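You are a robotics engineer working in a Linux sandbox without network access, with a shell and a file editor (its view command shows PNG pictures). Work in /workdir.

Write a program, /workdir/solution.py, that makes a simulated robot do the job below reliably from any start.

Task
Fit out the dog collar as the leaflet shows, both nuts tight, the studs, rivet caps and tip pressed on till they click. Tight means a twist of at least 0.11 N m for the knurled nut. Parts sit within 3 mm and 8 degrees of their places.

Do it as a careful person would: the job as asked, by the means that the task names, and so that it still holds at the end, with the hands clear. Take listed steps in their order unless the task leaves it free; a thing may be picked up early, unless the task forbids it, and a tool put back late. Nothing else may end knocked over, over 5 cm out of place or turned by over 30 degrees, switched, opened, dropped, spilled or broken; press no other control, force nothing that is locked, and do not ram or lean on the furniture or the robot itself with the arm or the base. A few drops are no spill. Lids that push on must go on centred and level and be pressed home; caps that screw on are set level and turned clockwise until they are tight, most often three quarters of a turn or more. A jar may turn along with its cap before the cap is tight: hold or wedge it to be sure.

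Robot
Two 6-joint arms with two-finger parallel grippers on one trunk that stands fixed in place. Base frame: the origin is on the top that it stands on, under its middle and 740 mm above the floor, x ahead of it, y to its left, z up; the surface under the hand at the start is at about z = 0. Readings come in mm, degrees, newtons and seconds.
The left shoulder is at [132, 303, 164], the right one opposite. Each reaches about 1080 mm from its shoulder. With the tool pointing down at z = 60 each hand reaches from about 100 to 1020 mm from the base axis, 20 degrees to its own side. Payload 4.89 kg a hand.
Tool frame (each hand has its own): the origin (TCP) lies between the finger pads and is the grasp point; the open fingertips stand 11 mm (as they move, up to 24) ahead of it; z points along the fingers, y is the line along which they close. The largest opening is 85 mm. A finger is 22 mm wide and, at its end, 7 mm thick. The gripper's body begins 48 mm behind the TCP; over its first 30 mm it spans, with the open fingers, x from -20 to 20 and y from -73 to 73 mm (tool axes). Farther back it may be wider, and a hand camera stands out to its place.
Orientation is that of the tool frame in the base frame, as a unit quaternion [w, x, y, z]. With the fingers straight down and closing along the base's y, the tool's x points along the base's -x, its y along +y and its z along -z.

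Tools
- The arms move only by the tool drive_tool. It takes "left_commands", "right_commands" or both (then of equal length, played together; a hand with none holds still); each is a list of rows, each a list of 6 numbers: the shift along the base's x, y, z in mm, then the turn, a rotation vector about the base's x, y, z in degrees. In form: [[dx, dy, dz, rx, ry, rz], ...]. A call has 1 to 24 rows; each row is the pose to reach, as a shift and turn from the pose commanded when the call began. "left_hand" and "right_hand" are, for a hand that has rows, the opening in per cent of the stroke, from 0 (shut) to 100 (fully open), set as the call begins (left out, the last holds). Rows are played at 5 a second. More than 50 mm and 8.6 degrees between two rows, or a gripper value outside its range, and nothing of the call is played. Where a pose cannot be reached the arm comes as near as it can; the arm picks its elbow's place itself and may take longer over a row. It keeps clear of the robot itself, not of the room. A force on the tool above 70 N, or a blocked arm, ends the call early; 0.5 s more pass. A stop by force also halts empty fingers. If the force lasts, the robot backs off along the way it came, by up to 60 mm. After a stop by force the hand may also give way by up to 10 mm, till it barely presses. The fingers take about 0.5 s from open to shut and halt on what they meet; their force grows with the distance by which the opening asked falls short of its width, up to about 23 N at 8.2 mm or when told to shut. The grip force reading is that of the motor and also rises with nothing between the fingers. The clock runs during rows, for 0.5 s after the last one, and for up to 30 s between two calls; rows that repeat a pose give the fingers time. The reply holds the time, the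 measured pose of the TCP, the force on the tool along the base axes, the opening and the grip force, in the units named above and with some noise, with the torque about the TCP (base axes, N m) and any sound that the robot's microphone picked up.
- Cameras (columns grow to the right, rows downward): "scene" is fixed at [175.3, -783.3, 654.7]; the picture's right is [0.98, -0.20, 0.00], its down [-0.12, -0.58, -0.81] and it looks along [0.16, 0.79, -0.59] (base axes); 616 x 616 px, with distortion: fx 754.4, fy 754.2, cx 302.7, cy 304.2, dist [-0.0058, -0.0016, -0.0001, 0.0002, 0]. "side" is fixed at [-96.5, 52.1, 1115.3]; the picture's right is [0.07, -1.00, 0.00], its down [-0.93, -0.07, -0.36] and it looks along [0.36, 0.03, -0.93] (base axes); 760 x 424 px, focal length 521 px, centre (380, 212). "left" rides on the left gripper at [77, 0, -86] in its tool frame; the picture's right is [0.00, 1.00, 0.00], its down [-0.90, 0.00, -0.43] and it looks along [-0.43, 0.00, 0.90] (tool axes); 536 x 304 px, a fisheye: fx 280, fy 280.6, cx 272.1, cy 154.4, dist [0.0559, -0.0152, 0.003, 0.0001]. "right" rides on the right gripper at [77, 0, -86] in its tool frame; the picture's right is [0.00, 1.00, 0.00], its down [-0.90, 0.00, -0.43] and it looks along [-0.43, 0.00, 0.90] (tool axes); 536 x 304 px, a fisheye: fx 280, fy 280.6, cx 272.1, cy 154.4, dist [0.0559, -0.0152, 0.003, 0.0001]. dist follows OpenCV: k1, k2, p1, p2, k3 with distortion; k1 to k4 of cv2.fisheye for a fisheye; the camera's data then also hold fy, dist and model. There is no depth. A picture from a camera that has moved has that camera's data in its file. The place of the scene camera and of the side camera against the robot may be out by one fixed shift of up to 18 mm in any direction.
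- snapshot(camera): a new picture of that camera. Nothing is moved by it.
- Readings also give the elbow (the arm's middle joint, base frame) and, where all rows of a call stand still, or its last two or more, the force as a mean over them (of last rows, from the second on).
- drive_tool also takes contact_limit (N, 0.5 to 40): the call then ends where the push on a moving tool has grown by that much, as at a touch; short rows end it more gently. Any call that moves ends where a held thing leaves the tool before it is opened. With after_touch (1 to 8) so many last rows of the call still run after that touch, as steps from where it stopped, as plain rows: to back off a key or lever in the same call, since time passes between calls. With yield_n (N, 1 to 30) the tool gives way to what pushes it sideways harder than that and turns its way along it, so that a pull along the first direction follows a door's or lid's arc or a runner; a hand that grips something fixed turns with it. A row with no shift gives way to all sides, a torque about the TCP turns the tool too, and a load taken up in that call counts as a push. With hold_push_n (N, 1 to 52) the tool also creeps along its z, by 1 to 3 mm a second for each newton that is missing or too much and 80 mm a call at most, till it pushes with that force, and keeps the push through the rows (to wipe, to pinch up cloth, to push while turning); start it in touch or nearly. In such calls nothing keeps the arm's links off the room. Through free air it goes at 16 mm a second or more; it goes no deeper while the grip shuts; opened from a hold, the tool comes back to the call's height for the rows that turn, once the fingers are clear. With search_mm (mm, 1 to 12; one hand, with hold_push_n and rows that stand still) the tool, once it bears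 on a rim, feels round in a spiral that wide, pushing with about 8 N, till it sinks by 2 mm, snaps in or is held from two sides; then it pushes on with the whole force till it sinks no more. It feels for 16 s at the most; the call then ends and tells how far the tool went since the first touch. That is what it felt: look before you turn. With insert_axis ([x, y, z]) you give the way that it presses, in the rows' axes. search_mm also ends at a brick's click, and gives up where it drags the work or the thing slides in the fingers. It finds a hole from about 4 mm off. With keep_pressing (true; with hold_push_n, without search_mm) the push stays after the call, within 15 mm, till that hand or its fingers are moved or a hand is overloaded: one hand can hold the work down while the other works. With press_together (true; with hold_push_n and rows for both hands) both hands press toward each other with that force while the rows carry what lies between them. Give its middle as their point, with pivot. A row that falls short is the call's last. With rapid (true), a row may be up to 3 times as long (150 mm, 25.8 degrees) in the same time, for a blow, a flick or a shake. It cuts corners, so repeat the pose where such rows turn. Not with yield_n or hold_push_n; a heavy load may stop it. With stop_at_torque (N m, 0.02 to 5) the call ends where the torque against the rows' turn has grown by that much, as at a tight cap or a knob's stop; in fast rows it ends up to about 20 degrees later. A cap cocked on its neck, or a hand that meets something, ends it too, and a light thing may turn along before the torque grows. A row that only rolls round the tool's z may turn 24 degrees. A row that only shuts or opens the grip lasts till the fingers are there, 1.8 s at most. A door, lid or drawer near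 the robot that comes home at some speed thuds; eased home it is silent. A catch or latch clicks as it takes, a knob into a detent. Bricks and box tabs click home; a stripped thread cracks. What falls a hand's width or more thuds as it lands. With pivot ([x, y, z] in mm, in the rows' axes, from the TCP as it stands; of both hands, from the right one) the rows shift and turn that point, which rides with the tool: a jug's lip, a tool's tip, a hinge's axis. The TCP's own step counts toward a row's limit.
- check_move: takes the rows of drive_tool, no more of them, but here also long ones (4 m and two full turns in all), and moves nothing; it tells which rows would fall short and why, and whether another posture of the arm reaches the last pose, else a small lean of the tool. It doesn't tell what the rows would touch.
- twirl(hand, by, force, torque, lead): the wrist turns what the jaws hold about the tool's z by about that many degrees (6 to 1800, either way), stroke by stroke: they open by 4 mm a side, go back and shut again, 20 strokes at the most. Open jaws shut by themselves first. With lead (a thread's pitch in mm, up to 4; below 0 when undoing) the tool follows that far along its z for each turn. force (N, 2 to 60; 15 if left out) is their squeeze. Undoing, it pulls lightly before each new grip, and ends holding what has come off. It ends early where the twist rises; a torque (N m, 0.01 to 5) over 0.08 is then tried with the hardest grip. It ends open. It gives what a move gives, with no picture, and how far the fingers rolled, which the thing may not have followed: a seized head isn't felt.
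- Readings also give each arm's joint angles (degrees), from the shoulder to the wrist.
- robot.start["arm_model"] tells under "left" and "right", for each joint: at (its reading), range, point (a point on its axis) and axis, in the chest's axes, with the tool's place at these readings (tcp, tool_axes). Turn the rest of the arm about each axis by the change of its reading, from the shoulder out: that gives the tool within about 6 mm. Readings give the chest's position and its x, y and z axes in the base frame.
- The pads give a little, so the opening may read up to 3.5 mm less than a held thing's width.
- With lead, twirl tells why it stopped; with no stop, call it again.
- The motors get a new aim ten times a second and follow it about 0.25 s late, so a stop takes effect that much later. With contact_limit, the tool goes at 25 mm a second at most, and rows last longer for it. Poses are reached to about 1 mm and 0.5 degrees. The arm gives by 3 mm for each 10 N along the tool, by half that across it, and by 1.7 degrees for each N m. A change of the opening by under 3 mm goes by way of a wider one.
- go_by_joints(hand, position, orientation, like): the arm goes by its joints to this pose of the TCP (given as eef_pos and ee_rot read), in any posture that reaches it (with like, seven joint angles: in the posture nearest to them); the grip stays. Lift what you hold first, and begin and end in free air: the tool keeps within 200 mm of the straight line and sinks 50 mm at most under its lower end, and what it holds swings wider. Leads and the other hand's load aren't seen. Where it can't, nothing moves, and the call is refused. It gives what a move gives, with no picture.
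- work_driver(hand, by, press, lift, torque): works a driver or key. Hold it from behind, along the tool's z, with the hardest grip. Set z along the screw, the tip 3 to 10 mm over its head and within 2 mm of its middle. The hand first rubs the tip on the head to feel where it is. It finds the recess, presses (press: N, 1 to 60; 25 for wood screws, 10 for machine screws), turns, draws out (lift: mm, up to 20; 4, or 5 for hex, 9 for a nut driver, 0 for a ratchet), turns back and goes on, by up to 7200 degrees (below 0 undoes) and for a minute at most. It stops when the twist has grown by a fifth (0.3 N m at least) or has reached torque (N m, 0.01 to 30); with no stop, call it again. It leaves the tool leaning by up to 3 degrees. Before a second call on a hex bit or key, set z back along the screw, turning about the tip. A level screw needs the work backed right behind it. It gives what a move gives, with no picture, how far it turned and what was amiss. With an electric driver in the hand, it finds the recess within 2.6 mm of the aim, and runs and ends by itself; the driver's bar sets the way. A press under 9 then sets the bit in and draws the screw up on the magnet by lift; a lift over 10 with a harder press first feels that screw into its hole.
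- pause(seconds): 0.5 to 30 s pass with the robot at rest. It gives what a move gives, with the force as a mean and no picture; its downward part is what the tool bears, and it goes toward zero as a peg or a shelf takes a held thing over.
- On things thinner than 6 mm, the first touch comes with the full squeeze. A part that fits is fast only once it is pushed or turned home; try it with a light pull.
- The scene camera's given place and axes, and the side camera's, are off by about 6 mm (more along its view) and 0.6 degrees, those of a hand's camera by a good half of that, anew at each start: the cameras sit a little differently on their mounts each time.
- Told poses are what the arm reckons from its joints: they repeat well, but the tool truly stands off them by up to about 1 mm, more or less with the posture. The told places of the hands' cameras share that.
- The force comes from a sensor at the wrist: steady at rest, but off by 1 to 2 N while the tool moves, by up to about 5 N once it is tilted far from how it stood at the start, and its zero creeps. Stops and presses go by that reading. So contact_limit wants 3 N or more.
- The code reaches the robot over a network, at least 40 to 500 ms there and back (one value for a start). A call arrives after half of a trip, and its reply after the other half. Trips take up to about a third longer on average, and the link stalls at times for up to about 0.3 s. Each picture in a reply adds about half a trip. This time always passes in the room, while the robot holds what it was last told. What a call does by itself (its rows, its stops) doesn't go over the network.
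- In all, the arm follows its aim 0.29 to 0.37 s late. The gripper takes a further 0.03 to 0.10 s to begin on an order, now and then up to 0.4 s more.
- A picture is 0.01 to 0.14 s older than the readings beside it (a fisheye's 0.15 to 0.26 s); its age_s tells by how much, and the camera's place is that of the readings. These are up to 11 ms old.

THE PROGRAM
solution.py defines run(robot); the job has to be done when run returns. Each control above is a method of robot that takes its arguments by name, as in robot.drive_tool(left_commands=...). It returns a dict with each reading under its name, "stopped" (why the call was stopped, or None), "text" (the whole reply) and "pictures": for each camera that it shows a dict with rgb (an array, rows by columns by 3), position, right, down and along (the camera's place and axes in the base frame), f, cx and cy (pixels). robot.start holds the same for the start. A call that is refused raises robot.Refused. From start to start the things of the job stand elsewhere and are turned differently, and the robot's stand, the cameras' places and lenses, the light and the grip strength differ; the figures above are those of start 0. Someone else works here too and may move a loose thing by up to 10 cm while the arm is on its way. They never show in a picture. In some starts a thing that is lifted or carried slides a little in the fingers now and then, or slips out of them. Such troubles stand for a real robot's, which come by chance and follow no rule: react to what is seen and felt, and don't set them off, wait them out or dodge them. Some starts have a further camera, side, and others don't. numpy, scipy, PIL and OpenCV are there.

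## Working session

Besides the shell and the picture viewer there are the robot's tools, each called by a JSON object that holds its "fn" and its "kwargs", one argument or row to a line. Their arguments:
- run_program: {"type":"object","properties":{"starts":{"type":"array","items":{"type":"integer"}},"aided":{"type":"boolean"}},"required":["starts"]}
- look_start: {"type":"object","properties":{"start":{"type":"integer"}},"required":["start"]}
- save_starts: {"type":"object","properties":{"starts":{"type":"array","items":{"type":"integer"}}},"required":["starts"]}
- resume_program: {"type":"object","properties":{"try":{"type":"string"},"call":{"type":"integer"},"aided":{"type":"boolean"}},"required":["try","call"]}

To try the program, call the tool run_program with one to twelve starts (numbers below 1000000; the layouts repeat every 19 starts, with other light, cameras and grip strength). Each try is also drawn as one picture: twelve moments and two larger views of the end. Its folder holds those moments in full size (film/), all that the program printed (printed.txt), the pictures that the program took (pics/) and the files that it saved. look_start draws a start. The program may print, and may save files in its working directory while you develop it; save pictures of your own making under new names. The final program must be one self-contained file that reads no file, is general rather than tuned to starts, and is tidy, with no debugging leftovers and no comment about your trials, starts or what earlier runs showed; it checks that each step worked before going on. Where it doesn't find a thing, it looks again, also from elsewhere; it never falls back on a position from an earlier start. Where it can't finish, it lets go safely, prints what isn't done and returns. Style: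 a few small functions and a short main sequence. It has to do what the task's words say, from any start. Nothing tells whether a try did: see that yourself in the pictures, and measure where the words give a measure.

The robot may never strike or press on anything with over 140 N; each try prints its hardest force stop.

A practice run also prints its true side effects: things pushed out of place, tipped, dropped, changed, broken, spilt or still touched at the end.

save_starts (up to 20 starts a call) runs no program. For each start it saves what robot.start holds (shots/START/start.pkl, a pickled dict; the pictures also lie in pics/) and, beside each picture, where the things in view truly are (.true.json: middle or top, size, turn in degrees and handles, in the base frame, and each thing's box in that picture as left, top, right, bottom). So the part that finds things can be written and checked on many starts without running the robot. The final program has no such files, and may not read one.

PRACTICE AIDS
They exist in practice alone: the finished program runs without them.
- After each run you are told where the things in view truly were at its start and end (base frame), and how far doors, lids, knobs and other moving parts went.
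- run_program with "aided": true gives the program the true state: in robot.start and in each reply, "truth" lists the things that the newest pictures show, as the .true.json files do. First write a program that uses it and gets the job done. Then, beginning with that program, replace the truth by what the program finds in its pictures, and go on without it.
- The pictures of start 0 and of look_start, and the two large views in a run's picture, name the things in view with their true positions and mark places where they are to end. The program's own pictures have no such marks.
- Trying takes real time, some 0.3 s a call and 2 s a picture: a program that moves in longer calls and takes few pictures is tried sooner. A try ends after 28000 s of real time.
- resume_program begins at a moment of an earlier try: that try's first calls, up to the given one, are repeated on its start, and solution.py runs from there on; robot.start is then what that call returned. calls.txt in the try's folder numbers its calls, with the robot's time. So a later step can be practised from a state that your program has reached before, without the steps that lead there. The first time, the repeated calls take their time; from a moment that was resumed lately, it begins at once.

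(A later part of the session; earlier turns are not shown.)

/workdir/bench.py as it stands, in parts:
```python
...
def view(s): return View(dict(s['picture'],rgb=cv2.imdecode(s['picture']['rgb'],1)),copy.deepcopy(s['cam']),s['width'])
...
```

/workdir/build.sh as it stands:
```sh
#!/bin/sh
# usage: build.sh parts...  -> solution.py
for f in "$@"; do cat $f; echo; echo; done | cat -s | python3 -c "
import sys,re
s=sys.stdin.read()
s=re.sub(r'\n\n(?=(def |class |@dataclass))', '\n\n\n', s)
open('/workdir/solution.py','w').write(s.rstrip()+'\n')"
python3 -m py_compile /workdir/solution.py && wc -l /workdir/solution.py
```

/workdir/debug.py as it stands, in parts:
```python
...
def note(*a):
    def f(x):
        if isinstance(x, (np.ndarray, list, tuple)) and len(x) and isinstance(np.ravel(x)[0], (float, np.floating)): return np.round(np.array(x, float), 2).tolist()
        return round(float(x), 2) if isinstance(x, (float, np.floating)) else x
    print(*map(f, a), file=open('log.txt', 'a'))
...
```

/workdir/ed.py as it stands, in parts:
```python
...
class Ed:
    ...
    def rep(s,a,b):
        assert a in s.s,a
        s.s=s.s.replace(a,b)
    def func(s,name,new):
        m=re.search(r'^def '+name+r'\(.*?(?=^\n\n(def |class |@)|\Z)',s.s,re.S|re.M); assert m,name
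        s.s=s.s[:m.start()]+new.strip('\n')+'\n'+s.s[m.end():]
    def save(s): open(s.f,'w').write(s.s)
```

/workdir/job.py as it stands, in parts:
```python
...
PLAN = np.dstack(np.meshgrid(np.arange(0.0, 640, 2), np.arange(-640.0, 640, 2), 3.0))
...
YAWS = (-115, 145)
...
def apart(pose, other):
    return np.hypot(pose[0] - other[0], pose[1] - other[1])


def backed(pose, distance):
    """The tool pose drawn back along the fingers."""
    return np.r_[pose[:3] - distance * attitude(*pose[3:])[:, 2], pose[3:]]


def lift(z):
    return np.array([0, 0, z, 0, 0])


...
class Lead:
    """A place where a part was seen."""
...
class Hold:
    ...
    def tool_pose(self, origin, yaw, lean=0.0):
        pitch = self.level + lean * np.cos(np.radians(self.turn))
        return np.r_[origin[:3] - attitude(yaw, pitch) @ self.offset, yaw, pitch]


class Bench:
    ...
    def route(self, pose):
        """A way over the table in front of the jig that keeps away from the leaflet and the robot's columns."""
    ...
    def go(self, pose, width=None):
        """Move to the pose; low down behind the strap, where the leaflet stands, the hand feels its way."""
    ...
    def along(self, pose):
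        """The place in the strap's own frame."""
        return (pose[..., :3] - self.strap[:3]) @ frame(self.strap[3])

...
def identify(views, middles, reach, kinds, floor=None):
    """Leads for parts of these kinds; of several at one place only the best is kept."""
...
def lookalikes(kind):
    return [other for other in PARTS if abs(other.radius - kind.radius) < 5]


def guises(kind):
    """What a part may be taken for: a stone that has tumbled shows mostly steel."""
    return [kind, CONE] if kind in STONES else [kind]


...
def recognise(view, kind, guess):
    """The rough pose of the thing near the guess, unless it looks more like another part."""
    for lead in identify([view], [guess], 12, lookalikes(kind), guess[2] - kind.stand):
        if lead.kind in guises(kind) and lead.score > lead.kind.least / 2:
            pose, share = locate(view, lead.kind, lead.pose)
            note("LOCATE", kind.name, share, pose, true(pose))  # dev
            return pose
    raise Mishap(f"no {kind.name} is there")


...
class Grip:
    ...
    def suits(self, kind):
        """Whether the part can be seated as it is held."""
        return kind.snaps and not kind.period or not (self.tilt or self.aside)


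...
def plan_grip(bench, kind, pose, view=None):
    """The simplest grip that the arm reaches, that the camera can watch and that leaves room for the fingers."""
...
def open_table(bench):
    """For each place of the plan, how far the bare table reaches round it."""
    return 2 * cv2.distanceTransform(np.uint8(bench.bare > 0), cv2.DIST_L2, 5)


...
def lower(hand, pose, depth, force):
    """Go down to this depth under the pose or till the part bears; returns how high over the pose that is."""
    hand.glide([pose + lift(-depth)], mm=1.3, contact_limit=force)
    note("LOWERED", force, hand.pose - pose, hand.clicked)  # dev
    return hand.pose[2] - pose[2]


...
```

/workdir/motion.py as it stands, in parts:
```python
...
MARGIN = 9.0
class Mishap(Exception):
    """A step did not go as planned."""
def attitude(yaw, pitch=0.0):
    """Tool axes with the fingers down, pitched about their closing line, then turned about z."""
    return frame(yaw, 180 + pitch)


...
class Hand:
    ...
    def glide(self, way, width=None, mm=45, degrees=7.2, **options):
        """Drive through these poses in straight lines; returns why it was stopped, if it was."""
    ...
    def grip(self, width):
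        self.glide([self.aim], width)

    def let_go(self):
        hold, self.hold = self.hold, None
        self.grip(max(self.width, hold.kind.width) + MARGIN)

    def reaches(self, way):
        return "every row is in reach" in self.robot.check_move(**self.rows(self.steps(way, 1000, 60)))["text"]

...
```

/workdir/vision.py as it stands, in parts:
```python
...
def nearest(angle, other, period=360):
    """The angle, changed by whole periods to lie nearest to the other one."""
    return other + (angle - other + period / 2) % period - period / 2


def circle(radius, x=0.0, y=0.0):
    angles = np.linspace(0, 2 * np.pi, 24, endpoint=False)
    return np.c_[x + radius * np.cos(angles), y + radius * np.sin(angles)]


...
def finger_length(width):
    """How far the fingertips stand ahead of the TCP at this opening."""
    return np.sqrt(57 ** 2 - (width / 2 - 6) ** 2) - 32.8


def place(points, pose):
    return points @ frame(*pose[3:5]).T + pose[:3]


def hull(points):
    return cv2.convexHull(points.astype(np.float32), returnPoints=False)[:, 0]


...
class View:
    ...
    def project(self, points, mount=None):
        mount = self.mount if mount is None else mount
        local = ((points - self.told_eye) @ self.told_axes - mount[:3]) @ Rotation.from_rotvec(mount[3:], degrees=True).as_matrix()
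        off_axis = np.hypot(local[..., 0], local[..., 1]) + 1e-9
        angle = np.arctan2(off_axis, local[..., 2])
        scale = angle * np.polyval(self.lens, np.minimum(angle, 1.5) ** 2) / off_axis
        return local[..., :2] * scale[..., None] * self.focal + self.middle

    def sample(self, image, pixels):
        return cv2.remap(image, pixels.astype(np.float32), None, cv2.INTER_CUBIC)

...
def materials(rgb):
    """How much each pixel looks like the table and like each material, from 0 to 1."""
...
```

```bash
cd /workdir && sed -n 300,640p job.py; cat debug.py drops.py summ.py ed.py rec.py
```

```text
        yaw = nearest(part[3], self.yaw, 90) if kind.period else self.yaw
        pitch = self.tilt + part[4] * np.cos(np.radians(part[3] - yaw))
        axes = attitude(yaw, pitch)
        shift = np.sign(self.tilt) * max(0, 10 - 1.3 / np.tan(np.radians(abs(self.tilt) + 1e-3)))
        tips = place(np.array(kind.grip, float), part) + shift * axes[:, 0] + frame(yaw) @ (self.aside, 0, 0)
        tips[2] = max(tips[2], (0.9 if self.tilt else 0.3) + 11 * abs(axes[2, 0]))
        return np.r_[tips - finger_length(self.width) * axes[:, 2], yaw, pitch]

    def suits(self, kind):
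        """Whether the part can be seated as it is held."""
        return kind.snaps and not kind.period or not (self.tilt or self.aside)


def crowding(bench, view, kind, pose):
    """A function that tells what share of the room that the fingers need at a tool pose is not bare table."""
    taken = np.where(view.free, 1 - view.materials["table"], 0.3).astype(np.float32)
    own = view.project(place(np.vstack(kind.solids) * (1.25, 1.25, 1.1), pose))
    cv2.fillConvexPoly(taken, np.int32(own[hull(own)]), 0)

    def share(grasp, width):
        x, y = np.meshgrid(np.linspace(-13, 13, 15), np.linspace(2, MARGIN / 2 + 11, 10) + width / 2)
        tips = np.dstack([np.r_[x, x], np.r_[y, -y], np.full((20, 15), finger_length(width))])
        points = (tips @ attitude(*grasp[3:]).T + grasp[:3]) * (1, 1, 0) + (0, 0, 5)
        u, v, _ = np.abs(bench.along(points)).transpose(2, 0, 1)
        return np.mean(np.where((u < 285) & (v < 48), v < 40, view.sample(taken, view.project(points)) > 0.5))
    return share


def grips(kind, pose, tilts):
    """The grips for a part: round ones also off their middle, the buckle also crosswise beside its rest."""
    if kind.period:
        options = [Grip(pose[3] + turn, kind.width, 0, tilt) for turn in range(-540, 361, 180) for tilt in tilts]
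        if kind is BUCKLE:
            options += [Grip(grip.yaw + 90, np.ptp(kind.face[0][:, 0]), 15, grip.tilt) for grip in options]
    else:
        ways = [(0, tilt) for tilt in tilts] + [(aside, 0) for aside in (4, -4, 7, -7)]
        options = [Grip(yaw, kind.width + 8 * tumbled(pose), *way) for yaw in range(-105, YAWS[1], 15) for way in ways]
        if tumbled(pose) and len(tilts) > 1:
            turns = range(-540, 541, 30 if pose[4] == 180 else 360)
            options += [Grip(pose[3] + turn, kind.width, 0, tilt) for turn in turns for tilt in (-25, 0, 15)]
    return [grip for grip in options if YAWS[0] <= grip.yaw <= YAWS[1]]


def plan_grip(bench, kind, pose, view=None):
    """The simplest grip that the arm reaches, that the camera can watch and that leaves room for the fingers."""
    hand, behind = bench.hand, pose[0] > bench.strap[0]
    room = crowding(bench, view, kind, pose) if view and not kind.period else lambda *_: 0

    def cost(grip):
        askew = 0.1 * abs(grip.yaw - 30 * bench.variation) if behind else 0.02 * abs(grip.yaw - 75 * bench.variation)
        crowded = 300 * room(replace(grip, tilt=0).pose(kind, pose), grip.width)
        return crowded + askew + grip.tilt + abs(grip.aside) + 40 * (grip.width != kind.width)

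    for grip in sorted(grips(kind, pose, (0,) if behind else (0, 15, 25, 35, 45)), key=cost):
        grasp = grip.pose(kind, pose)
        eye = backed(grasp, 95)[:3] + attitude(*grasp[3:]) @ hand.camera.place
        way = bench.route(backed(grasp, 95)) + [backed(grasp, -12), grasp + lift(15), backed(grasp + lift(15), 45)]
        if apart(backed(grasp, 260), hand.base) > 225 and apart(eye, COLUMNS[0]) > 90 and hand.reaches(way):
            note("PLAN", grasp, f"w{grip.width} a{grip.aside} t{grip.tilt} cost", cost(grip))  # dev
            return grip
    raise Mishap(f"the {kind.name} is out of reach")


def approach(bench, kind, guess):
    """Bring the open fingers over the part near the guess, looking twice; returns its pose and a grip for it."""
    hand = bench.hand
    hand.grip(kind.width + MARGIN)
    view = bench.look_from(backed(plan_grip(bench, kind, guess).pose(kind, guess), 95))
    bench.unfitted(view)
    rough = recognise(view, kind, guess)
    grip = plan_grip(bench, kind, rough, view)
    bench.go(backed(grip.pose(kind, rough), 95), grip.width + MARGIN)
    hand.glide([backed(grip.pose(kind, rough), 28)], mm=5, contact_limit=8)
    pose = examine(hand.look(), kind, rough)
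    if tumbled(pose):
        grip = plan_grip(bench, kind, pose, view)
        bench.go(backed(grip.pose(kind, pose), 40), grip.width + MARGIN)
    return pose, grip


def hold_of(hand, kind, pose, grip):
    """How the part sits in this grip; leaning the hand can right a tumbled one whose top faces the camera."""
    offset = (pose[:3] + (0, 0, 7 * tumbled(pose)) - hand.pose[:3]) @ hand.axes * (1, 0, 1)
    turn = nearest(pose[3] - grip.pose(kind, pose)[3], 0) if kind.period or tumbled(pose) else 0
    if tumbled(pose) and grip.width == kind.width:
        return Hold(kind, offset, 180, 52, True)
    return Hold(kind, offset, turn, grip.tilt, tumbled(pose))


def pick(bench, kind, guess):
    """Take up the part near the guess; tells whether it can be seated in that grip."""
    hand = bench.hand
    pose, grip = approach(bench, kind, guess)
    grasp = grip.pose(kind, pose)
    touched = hand.glide([backed(grasp, 24), backed(grasp, 4), grasp], mm=4, contact_limit=5)
    hindered = hand.pose[2] > grasp[2] + 2
    if hindered and not touched:
        raise Mishap("the arm fell short")
    hand.glide([backed(hand.aim, 2 * hindered)])
    hand.grip(grip.width - 14 if kind.period else 0)
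    hand.hold = hold_of(hand, kind, pose, grip)
    exact = -3.5 < hand.width - grip.width < 1.5 and not hindered and not tumbled(pose)
    if hand.width < (grip.width - 10 if kind.period else 7) or hand.glide([hand.aim + lift(15)], mm=5, contact_limit=8):
        hand.let_go()
        if hindered and kind.period and abs(bench.along(pose)[1]) > 38:
            drag_clear(bench, kind, pose)
        raise Mishap(f"the {kind.name} was missed")
    return exact and grip.suits(kind) and pose[2] - kind.stand in (0, kind.floor)


def open_table(bench):
    """For each place of the plan, how far the bare table reaches round it."""
    return 2 * cv2.distanceTransform(np.uint8(bench.bare > 0), cv2.DIST_L2, 5)


def drag_clear(bench, kind, pose):
    """Draw a flat part that the fingers cannot get round to where the table is more open."""
    hand = bench.hand
    goal = PLAN.reshape(-1, 3)[np.argmax(open_table(bench) * (apart(PLAN.T, pose).T < 30)), :2]
    top = np.r_[pose[:2], finger_length(0), hand.aim[3], 0]
    bench.go(top + lift(35))
    hand.grip(0)
    lower(hand, top, 0, 3)
    hand.glide([np.r_[goal, hand.aim[2:]]], mm=3, hold_push_n=3)
    hand.glide([hand.aim + lift(25)], mm=10)
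    note("DRAGGED", pose, goal)  # dev
    bench.leads.append(Lead(2, kind, np.r_[goal, kind.stand, pose[3], kind.lean]))


def free_place(bench, hold):
    """A pose on the bare table in front of the strap, near the hand, from which the held part is easily taken up."""
    kind, x, y = hold.kind, PLAN[..., 0], PLAN[..., 1]
    room = open_table(bench) * (x > 160) * (x < bench.strap[0]) * (np.hypot(x, y) > 185)
    room *= (abs(y) < 330) & (np.hypot(x - 60, abs(y) - 420) > 280)
    needed = max(kind.radius + 10, kind.width / 2 + 24, 50 * hold.tumbled)
    worth = np.minimum(room, needed) - 0.02 * apart(PLAN.T, bench.hand.aim).T
    for _ in range(8):
        pose = np.r_[PLAN.reshape(-1, 3)[worth.argmax(), :2], kind.stand, hold.turn, kind.lean]
        note("ROOM", room.ravel()[worth.argmax()], pose)  # dev
        with suppress(Mishap):
            if plan_grip(bench, kind, pose).suits(kind):
                break
        worth[apart(PLAN.T, pose).T < 35] = -np.inf
    return pose


def put_down(bench):
    """Set the held part on the table, a tumbled one with its top toward the robot, and remember where."""
    hand, hold, kind = bench.hand, bench.hand.hold, bench.hand.hold.kind
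    part = free_place(bench, hold)
    yaw = np.clip(nearest(180 - hold.turn, 15), *YAWS) * hold.tumbled
    pose = hold.tool_pose(part + lift(7 * hold.tumbled), yaw, kind.lean)
    bench.go(pose + lift(22))
    if lower(hand, pose, 2, 3) > 4:
        lower(hand, pose, 2, 3)
    hand.let_go()
    bench.leads.append(Lead(2, kind, part))


def fetch(bench, kind):
    """Find a part of this kind and take it up in a grip that suits its seat."""
    if bench.hand.hold:
        put_down(bench)
    for bench.tries, guess in enumerate(islice(leads_for(bench, kind), 16), bench.attempt):
        try:
            if pick(bench, kind, guess):
                return
        except Mishap as mishap:  # dev
            note("PICK FAILED", mishap, guess)  # dev
            continue  # dev
        except Mishap:
            continue
        put_down(bench)
    raise Mishap(f"no {kind.name} could be taken up")


def held_pose(view, hold, yaw, slack):
    """Where the picture shows the held part, unless it has slid too far in the fingers."""
    kind, loose = hold.kind, bool(hold.kind.period)
    due = np.r_[view.tcp + view.tool_axes @ hold.offset, yaw + hold.turn, 0]
    fits = [align([view], kind.solids, due + np.r_[shift * view.tool_axes[:, 0], 0, 0], [1.5, 1.5, 0, loose, 3 * loose])
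            for shift in (0, 2.5, -2.5, 5)]
    pose, share = max(fits, key=lambda fit: fit[1] - 0.05 * apart(fit[0], due))
    note("HELD", kind.name, "fit", share, (pose - due)[:3] @ view.tool_axes, pose[4], [f[1] for f in fits], due, true(due))  # dev
    if share < 0.3 or apart(pose, due) > 1.8 + slack or abs(pose[4]) > 4 + slack:
        raise Mishap(f"the {kind.name} has slid in the fingers")
    return (pose + due) / 2


def aim_at_seat(bench, u, z):
    """Carry the part over its seat; returns the tool pose that seats it, from one picture of both."""
    hold, kind = bench.hand.hold, bench.hand.hold.kind
    yaw = nearest(bench.strap[3] - hold.turn, 0) if kind.period else YAWS[1] - 10 if kind is NUT else 90
    view = bench.look_from(hold.tool_pose(bench.spot(u, 42), yaw))
    part = held_pose(view, hold, yaw, 0.5 * bench.attempt)
    return np.r_[view.tcp + (bench.spot(u, z, bench.strap_in(view, kind, part)) - part)[:3], yaw, hold.level]


def lower(hand, pose, depth, force):
    """Go down to this depth under the pose or till the part bears; returns how high over the pose that is."""
    hand.glide([pose + lift(-depth)], mm=1.3, contact_limit=force)
    note("LOWERED", force, hand.pose - pose, hand.clicked)  # dev
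    return hand.pose[2] - pose[2]


def regrip(hand, pose):
    hand.grip(NUT.width + 8)
    hand.glide([np.r_[hand.aim[:3], pose[3:]], pose], degrees=23)
    hand.grip(0)


def wring(hand, pose):
    """Twist the nut slowly, and on while the fingers slip; tells whether the twist got high enough."""
    regrip(hand, pose)
    reached = hand.glide([hand.aim - spin(120)], degrees=6, stop_at_torque=TIGHT)
    note("WRING", bool(reached), hand.pose[3] - pose[3], true(hand.pose))  # dev
    hand.glide([hand.aim - spin(50)], degrees=6)
    return reached


def tighten(hand):
    """Turn the nut down stroke by stroke; tells whether it got tight."""
    top = hand.aim
    for stroke in range(16):
        pose = top + lift(-THREAD * min(stroke * 250 / 360, 6))
        if stroke:
            regrip(hand, pose)
        stopped = hand.glide([hand.aim - spin(250)], degrees=23, stop_at_torque=0.13)
        note("STROKE", stroke, bool(stopped), true(hand.pose))  # dev
        if (stopped or stroke >= 8) and wring(hand, pose) and wring(hand, pose):
            return True
    print("A nut does not show the twist that is asked for.")
    return False


def press_on_top(hand, kind, seat, force):
    """Press the part home with the shut fingers."""
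    pose = np.r_[seat[:3], hand.aim[3], 0] + lift(np.vstack(kind.solids)[:, 2].max() + finger_length(0))
    hand.glide([hand.aim + lift(22), pose + lift(12)], mm=10)
    hand.grip(0)
    lower(hand, pose, force / 2, force)
    hand.glide([pose + lift(12)], mm=6)


def slip_on(hand, kind, pose):
    """Lower the part and, where it catches, feel round for its seat; tells whether it went on."""
    if lower(hand, pose, 1.5, 4) < 3 or (caught := lower(hand, pose, 1.5, 4)) < 3:
        return True
    if kind.colour != "wire":
        hand.glide([hand.aim], hold_push_n=14 if kind is TIP else 8, search_mm=2.5)
        note("SEARCHED", hand.pose - pose, hand.clicked)  # dev
    left = hand.pose[2] - pose[2]
    return hand.clicked or left < 3.5 or kind is TIP and left < caught - 1.3


def seat(bench, u, z):
    """Set the held part on its seat and let go; tells whether it has clicked home or is screwed tight."""
    hand, kind = bench.hand, bench.hand.hold.kind
    pose = aim_at_seat(bench, u, z)
    hand.clicked = False
    hand.glide([np.r_[pose[:2], hand.aim[2], pose[3:]], pose + lift(min(12, 40 - z))], mm=4)
    if not slip_on(hand, kind, pose):
        raise Mishap(f"the {kind.name} does not go on")
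    if kind.snaps and not hand.clicked:
        lower(hand, pose, 5, 11)
    tight = kind is NUT and tighten(hand)
    hand.let_go()
    for force in (22, 35):
        if kind.snaps and not hand.clicked:
            press_on_top(hand, kind, bench.spot(u, z), force)
    return hand.clicked if kind.snaps else tight


def inspect(bench, kind, u, z, fast):
    """Check in a picture that a part which is not fast lies in its place; add the part to the strap's model."""
    bench.hand.glide([bench.hand.aim + lift(10)], mm=5)
    view = bench.look_from(backed(bench.hand.aim, 40))
    due = bench.spot(u, z - 6 * THREAD * (kind is NUT))
    if kind.colour == "wire":
        share, pose = sightings([view], [due], 8, kind, z, 1, list(due[3] + np.arange(-12, 13, 2)))[0]
    else:
        pose, share = align([view], kind.solids, due, [1.5, 1.5, 0, 2 * bool(kind.period), 0], (4, 3, 2, 1.5))
    due = bench.spot(u, due[2], bench.strap_in(view, kind, pose))
    note("SEATED", kind.name, fast, share, (pose - due)[[0, 1, 3]], due, true(due))  # dev
    placed = share > 0.4 and apart(pose, due) < (1.5 if kind is NUT else 2.5) and abs(pose[3] - due[3]) < 7
    if not fast and not placed:
        bench.leads.append(Lead(2, kind, np.r_[pose[:2], z, pose[3:]]))
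        raise Mishap(f"the {kind.name} is not in its place")
    if kind.snaps and not fast:
        print(f"The {kind.name} is in its place, but no click was heard.")
    bench.model += [place(solid, np.r_[bench.along(pose), pose[3] - bench.strap[3], 0]) for solid in kind.solids]


def fit(bench, kind, u, z):
    """Fetch a part, seat it and check it, with further attempts where that goes wrong."""
    for bench.attempt in range(ATTEMPTS):
        try:
            note("=====", kind.name, u)  # dev
            fetch(bench, kind)
            return inspect(bench, kind, u, z, seat(bench, u, z))
        except Mishap as mishap:
            note("MISHAP", mishap)  # dev
            if "slipped" in str(mishap): dropped(bench, kind)  # dev
            trouble = mishap
    raise trouble


def withdraw(bench):
    """Set down what is still held and take the hand clear."""
    with suppress(Mishap):
        if bench.hand.hold:
            put_down(bench)
    with suppress(Mishap):
        bench.go(np.array([330, 0, 250, 0, 0.0]))


def run(robot):
    bench, todo = Bench(Hand(robot, "right")), list(STEPS)
    try:
        Hand(robot, "left").park()
        bench.hand.glide([raised(bench.hand.aim, HIGH)])
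        survey(bench)
        while todo:
            fit(bench, *todo[0])
            del todo[0]
    except (Mishap, robot.Refused) as trouble:
        print(f"Stopped: {trouble}. Not fitted:", ", ".join(kind.name for kind, *_ in todo))
    withdraw(bench)


import pickle as _pk, time as _tm, traceback as _tb
def note(*a):
    def f(x):
        if isinstance(x, (np.ndarray, list, tuple)) and len(x) and isinstance(np.ravel(x)[0], (float, np.floating)): return np.round(np.array(x, float), 2).tolist()
        return round(float(x), 2) if isinstance(x, (float, np.floating)) else x
    print(*map(f, a), file=open('log.txt', 'a'))
class _Rec:
    def __init__(s, robot):
        s.robot = robot; s.start = robot.start; s.Refused = robot.Refused; s.n = 0; s.pics = 0; s.truth = None
        s.f = open('rec.pkl', 'wb'); s.keep('start', {}, robot.start)
    def keep(s, name, kw, r):
        r = dict(r); r['pictures'] = {k: {**p, 'rgb': cv2.imencode('.png', p['rgb'])[1]} for k, p in (r.get('pictures') or {}).items()}
        _pk.dump((name, kw, r), s.f); s.f.flush()
    def __getattr__(s, name):
        def call(**kw):
            r = getattr(s.robot, name)(**kw); s.n += 1; s.keep(name, kw, r)
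            if r.get('truth'): s.truth = r['truth']
            side = 'left' if any(k.startswith('left') for k in kw) or 'left' in kw.values() else 'right'
            if name == 'snapshot': s.pics += 1; note(f'  #{s.n} picture {s.pics - 1}'); return r
            extra = ' / '.join(l for l in r['text'].split('\n') if l.strip() and not l.startswith(('clock', 'left_', 'right_', 'chest', 'left joints', 'right joints', 'head pan')))
            if name == 'check_move': s.why = extra; return r
            j = r[side + '_joint angles']; rows = kw.get(side + '_commands', [])
            note(f'  #{s.n} {r["clock"]} {name if name != "drive_tool" else len(rows)} {side[0]}', r[side + '_eef_pos'], round((j[6] - j[0]) * (1 if side == 'left' else -1)), 'F', r[side + '_force'], 'Mz', r[side + '_moment'][2], 'w', r[side + '_width'], r[side + '_grasp_force'], extra[:130])
            return r
        return call
_run = run
def run(robot):
    global REC
    REC = _Rec(robot); t = _tm.time()
    try: _run(REC)
    except Exception: note(_tb.format_exc()); print(_tb.format_exc()[-600:])
    print('real', round(_tm.time() - t), 'from', _tm.strftime('%H:%M:%S', _tm.gmtime(t)))
def true(p):
    T = REC.truth or []
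    if not T: return ''
    t = min(T, key=lambda t: np.hypot(*(np.array(t['centre'][:2]) - p[:2])) + 3 * (t['name'] in ('collar strap', 'cover tab', 'name plate')))
    return f"TRUE {t['name']} {t['centre']} yaw {t['yaw']} tilt {t['tilt']} {t['foot_top_z']}" if np.hypot(*(np.array(t['centre'][:2]) - p[:2])) < 20 else 'TRUE none'
def dropped(bench, kind):
    bench.hand.look(); T = list(REC.truth or []); T += REC.robot.snapshot(camera="scene").get("truth") or []
    T = [t for t in T if t['name'].split()[-1] == kind.name.split()[-1]]
    t = min(T, key=lambda t: apart(t['centre'], bench.hand.pose)) if T else dict(centre=[0, 0, 0], tilt=-1)
    note("DROPPED", kind.name, bench.hand.pose[:3], t['centre'], "tilt", t['tilt'], "uv", bench.along(np.array(t['centre']))[:2].round())
_aim = aim_at_seat
_rng = None
_done = set()
def aim_at_seat(bench, u, z):
    global _rng
    hand = bench.hand; hold, kind = hand.hold, hand.hold.kind
    if _rng is None: _rng = np.random.default_rng(int(abs(bench.strap[0] * 1e5)))
    if u not in _done and (_done.add(u) or _rng.random() < 0.4):
        yaw = nearest(bench.strap[3] - hold.turn, 0) if kind.period else 135 if kind is NUT else 90
        end = hold.tool_pose(bench.spot(u, 42), yaw)
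        way = [p for p in hand.steps(bench.route(end), 30, 7.2) if apart(p, end) > 14]
        k = _rng.integers(min(2, len(way) - 1), len(way))
        if not kind.period and _rng.random() < 0.3: way[k] = way[k] + (0, 0, 6, 0, _rng.uniform(25, 45) - way[k][4])
        hand.glide(way[:k + 1]); hand.let_go(); hand.glide([hand.aim])
        raise Mishap("slipped on purpose")
    return _aim(bench, u, z)
def tighten(hand):
    return bool(hand.glide([hand.aim - spin(170)], degrees=23)) or True
ATTEMPTS = 4
import sys,glob,re
for d in sorted(glob.glob(f'runs/{sys.argv[1]}_*')):
    L=open(d+'/log.txt').read().split('\n'); step=''; o=[]
    for l in L:
        if l.startswith('====='): step=l[6:]
        if l.startswith(('MISHAP','PICK FAILED','Traceback')): o.append(f'{step}: {l[:70]}')
        if 'out of reach, appr' in l or 'above 70' in l or 'blocked' in l: o.append(f'{step}: {l[:50]}..{l[80:200]}')
    print(d[5:],'snaps',sum('heard: snap' in l for l in L),'wring',sum(l.startswith('WRING True') for l in L),sum(l.startswith('WRING False') for l in L),'search',sum(l.startswith('SEARCHED') for l in L),'top',sum(l.startswith('LOWERED 22') for l in L),'again',sum(l.startswith('AGAIN') for l in L),'down',sum(l.startswith('ROOM') for l in L))
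    for x in o[:int(sys.argv[2]) if len(sys.argv)>2 else 4]: print('    ',x)
import re
class Ed:
    def __init__(s,f): s.f=f; s.s=open(f).read()
    def rep(s,a,b):
        assert a in s.s,a
        s.s=s.s.replace(a,b)
    def func(s,name,new):
        m=re.search(r'^def '+name+r'\(.*?(?=^\n\n(def |class |@)|\Z)',s.s,re.S|re.M); assert m,name
        s.s=s.s[:m.start()]+new.strip('\n')+'\n'+s.s[m.end():]
    def save(s): open(s.f,'w').write(s.s)
import pickle,cv2,numpy as np,glob
def load(d):
    if '/' not in str(d): d=sorted(glob.glob(f'runs/*_start{d}'))[-1]
    out=[]; f=open(d+'/rec.pkl','rb')
    while True:
        try: n,kw,r=pickle.load(f)
        except (EOFError,pickle.UnpicklingError): break
        for p in r['pictures'].values(): p['rgb']=cv2.imdecode(p['rgb'],1)
        out.append((n,kw,r))
    return out
def pics(d):
    return [dict(list(r['pictures'].values())[0],truth=r.get('truth'),call=i,side=kw['camera']) for i,(n,kw,r) in enumerate(load(d)) if n=='snapshot']
def sheet(ims,out='v/a.png',cols=3,scale=1,rot=True,labels=None):
    ims=[cv2.resize(np.ascontiguousarray(i[::-1,::-1] if rot else i),None,fx=scale,fy=scale,interpolation=cv2.INTER_CUBIC) for i in ims]
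    h=max(i.shape[0] for i in ims); w=max(i.shape[1] for i in ims)
    W=np.zeros((h*((len(ims)+cols-1)//cols),w*cols,3),np.uint8)
    for k,i in enumerate(ims):
        if i.ndim==2: i=np.dstack([i]*3)
        cv2.putText(i,str(labels[k] if labels else k),(3,12),0,.45,(255,255,0)); W[k//cols*h:k//cols*h+i.shape[0],k%cols*w:k%cols*w+i.shape[1]]=i
    cv2.imwrite(out,W[...,::-1])
```

```bash
cd /workdir && cat > /tmp/e1.py <<'EOF'
from ed import Ed
e = Ed('job.py')
e.rep('''    hand.glide([backed(grip.pose(kind, rough), 28)], mm=5, contact_limit=8)
''', '''    if hand.glide([backed(grip.pose(kind, rough), 28)], mm=5, contact_limit=8):
        raise Mishap("something is in the way")
''')
e.func('crowding', '''
def crowding(bench, view, kind, pose):
    """A function that tells what share of the room that the fingers need at a tool pose is taken."""
    taken = np.where(view.free, 1 - view.materials["table"], 0.3).astype(np.float32)
    own = view.project(place(np.vstack(kind.solids) * (1.25, 1.25, 1.1), pose))
    cv2.fillConvexPoly(taken, np.int32(own[hull(own)]), 0)
    higher, corner = np.zeros((100, 600), np.uint8), (-300, -50)
    for solid in bench.model:
        if solid[:, 2].max() > pose[2] + 1:
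            cv2.fillConvexPoly(higher, np.int32(solid[hull(solid[:, :2]), :2] - corner), 1)

    def share(grasp, width):
        x, y = np.meshgrid(np.linspace(-13, 13, 15), np.linspace(2, MARGIN / 2 + 11, 10) + width / 2)
        tips = np.dstack([np.r_[x, x], np.r_[y, -y], np.full((20, 15), finger_length(width))])
        points = (tips @ attitude(*grasp[3:]).T + grasp[:3]) * (1, 1, 0) + (0, 0, 5)
        on_jig = bench.along(points)[..., :2]
        return np.mean(np.where((abs(on_jig) < (285, 48)).all(2), view.sample(higher, on_jig - corner),
                                view.sample(taken, view.project(points)) > 0.5))
    return share
''')
e.rep('''    for lead in identify([view], [guess], 12, lookalikes(kind), guess[2] - kind.stand):
''', '''    floor = guess[2] - kind.stand
    rivals = guises(kind) if floor > 10 and not kind.period else lookalikes(kind)
    for lead in identify([view], [guess], 12, rivals, floor):
''')
e.func('drag_clear', '''
def drag_clear(bench, kind, pose):
    """Draw a flat part that the fingers cannot get round to where the table is more open."""
    hand = bench.hand
    paths = pose[:2] + np.arange(0, 120, 4)[:, None, None] * circle(1)
    room = cv2.remap(open_table(bench), np.float32(paths - PLAN[0, 0, :2]) / 2, None, cv2.INTER_LINEAR)
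    room *= np.cumprod(room > room[0] - 3, axis=0) * (paths[..., 0] > min(pose[0] - 1, 200))
    goal = paths.reshape(-1, 2)[np.minimum(room, 45).argmax()]
    top = np.r_[pose[:2], finger_length(0), hand.aim[3], 0]
    bench.go(top + lift(35))
    hand.grip(0)
    lower(hand, top, 0, 3)
    hand.glide([np.r_[goal, hand.aim[2:]]], mm=4, hold_push_n=3)
    hand.glide([hand.aim + lift(25)], mm=10)
    note("DRAGGED", pose, goal)  # dev
    bench.leads.append(Lead(2, kind, np.r_[hand.aim[:2], kind.stand, pose[3], kind.lean]))
''')
e.func('free_place', '''
def free_places(bench, hold):
    """Yield poses for the held part on the bare table in front of the strap, roomy ones near the hand first."""
    kind, x, y = hold.kind, PLAN[..., 0], PLAN[..., 1]
    room = open_table(bench) * (x > 160) * (x < bench.strap[0]) * (np.hypot(x, y) > 185)
    room *= (abs(y) < 330) & (np.hypot(x - 60, abs(y) - 420) > 280)
    needed = max(kind.radius + 10, kind.width / 2 + 24, 50 * hold.tumbled)
    worth = np.minimum(room, needed) - 0.02 * apart(PLAN.T, bench.hand.aim).T
    for _ in range(20):
        pose = np.r_[PLAN.reshape(-1, 3)[worth.argmax(), :2], kind.stand, hold.turn, kind.lean]
        note("ROOM", room.ravel()[worth.argmax()], pose)  # dev
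        yield pose
        worth[apart(PLAN.T, pose).T < 35] = -np.inf
''')
e.func('put_down', '''
def put_down(bench):
    """Set the held part where it is easily taken up, a tumbled one with its top toward the robot."""
    hand, hold, kind = bench.hand, bench.hand.hold, bench.hand.hold.kind
    yaw = np.clip(nearest(180 - hold.turn, 15), *YAWS) * hold.tumbled
    for part in free_places(bench, hold):
        pose = hold.tool_pose(part + lift(7 * hold.tumbled), yaw, kind.lean)
        with suppress(Mishap):
            if hand.reaches(bench.route(pose)) and plan_grip(bench, kind, part).suits(kind):
                break
    bench.go(pose + lift(22))
    if lower(hand, pose, 2, 3) > 4:
        lower(hand, pose, 2, 3)
    hand.let_go()
    bench.leads.append(Lead(2, kind, part))
''')
e.save()
EOF
python3 /tmp/e1.py && ./build.sh vision.py motion.py job.py debug.py && grep -n " w " runs/025_start177/log.txt | grep -B0 -A0 "w 3[4-9]" | tail -12 | cut -c1-160
```

```text
1165 /workdir/solution.py
1418:  #1912 1851.2 4 r [313.0, -297.6, 41.4] 0 F [-1.0, 0.3, 0.3] Mz 0.01 w 38.0 21.8 
--
1439:  #1927 1873.7 1 r [327.2, -319.3, 25.7] -9 F [-1.2, 0.3, 0.2] Mz 0.04 w 38.0 21.8 
1440:  #1928 1875.2 4 r [327.1, -319.5, 40.9] -9 F [0.3, 0.8, 0.4] Mz 0.03 w 38.0 22.0 
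--
1461:  #1943 1900.3 1 r [316.5, -385.1, 25.5] -53 F [-0.4, 0.2, 1.0] Mz 0.04 w 38.0 22.3 
1462:  #1944 1901.9 4 r [316.8, -384.8, 40.6] -53 F [-0.8, 0.9, 0.5] Mz 0.0 w 38.0 21.9 
1463:  #1945 1905.1 12 r [395.3, -495.1, 63.2] -90 F [-0.9, 0.3, 0.0] Mz 0.01 w 38.0 21.8 
1467:  #1947 1907.8 6 r [395.0, -496.2, 48.8] -90 F [-0.6, 0.3, -0.2] Mz 0.02 w 38.0 22.0 
1468:  #1948 1910.0 12 r [394.5, -495.9, 42.6] -90 F [0.3, 0.0, -0.4] Mz 0.03 w 38.0 22.0 stopped in row 8 (right hand): the force on the tool changed by as muc
1470:  #1949 1911.2 7 r [394.5, -495.9, 42.6] -90 F [-0.3, 0.2, -0.1] Mz 0.03 w 38.0 21.8 stopped in row 3 (right hand): the force on the tool changed by as muc
1472:  #1950 1915.1 1 r [395.1, -496.0, 37.8] -90 F [-0.5, 0.2, 1.5] Mz 0.02 w 38.0 21.9 the right tool went since the first touch: [0.4, -0.2, -4.7] / heard: s
```

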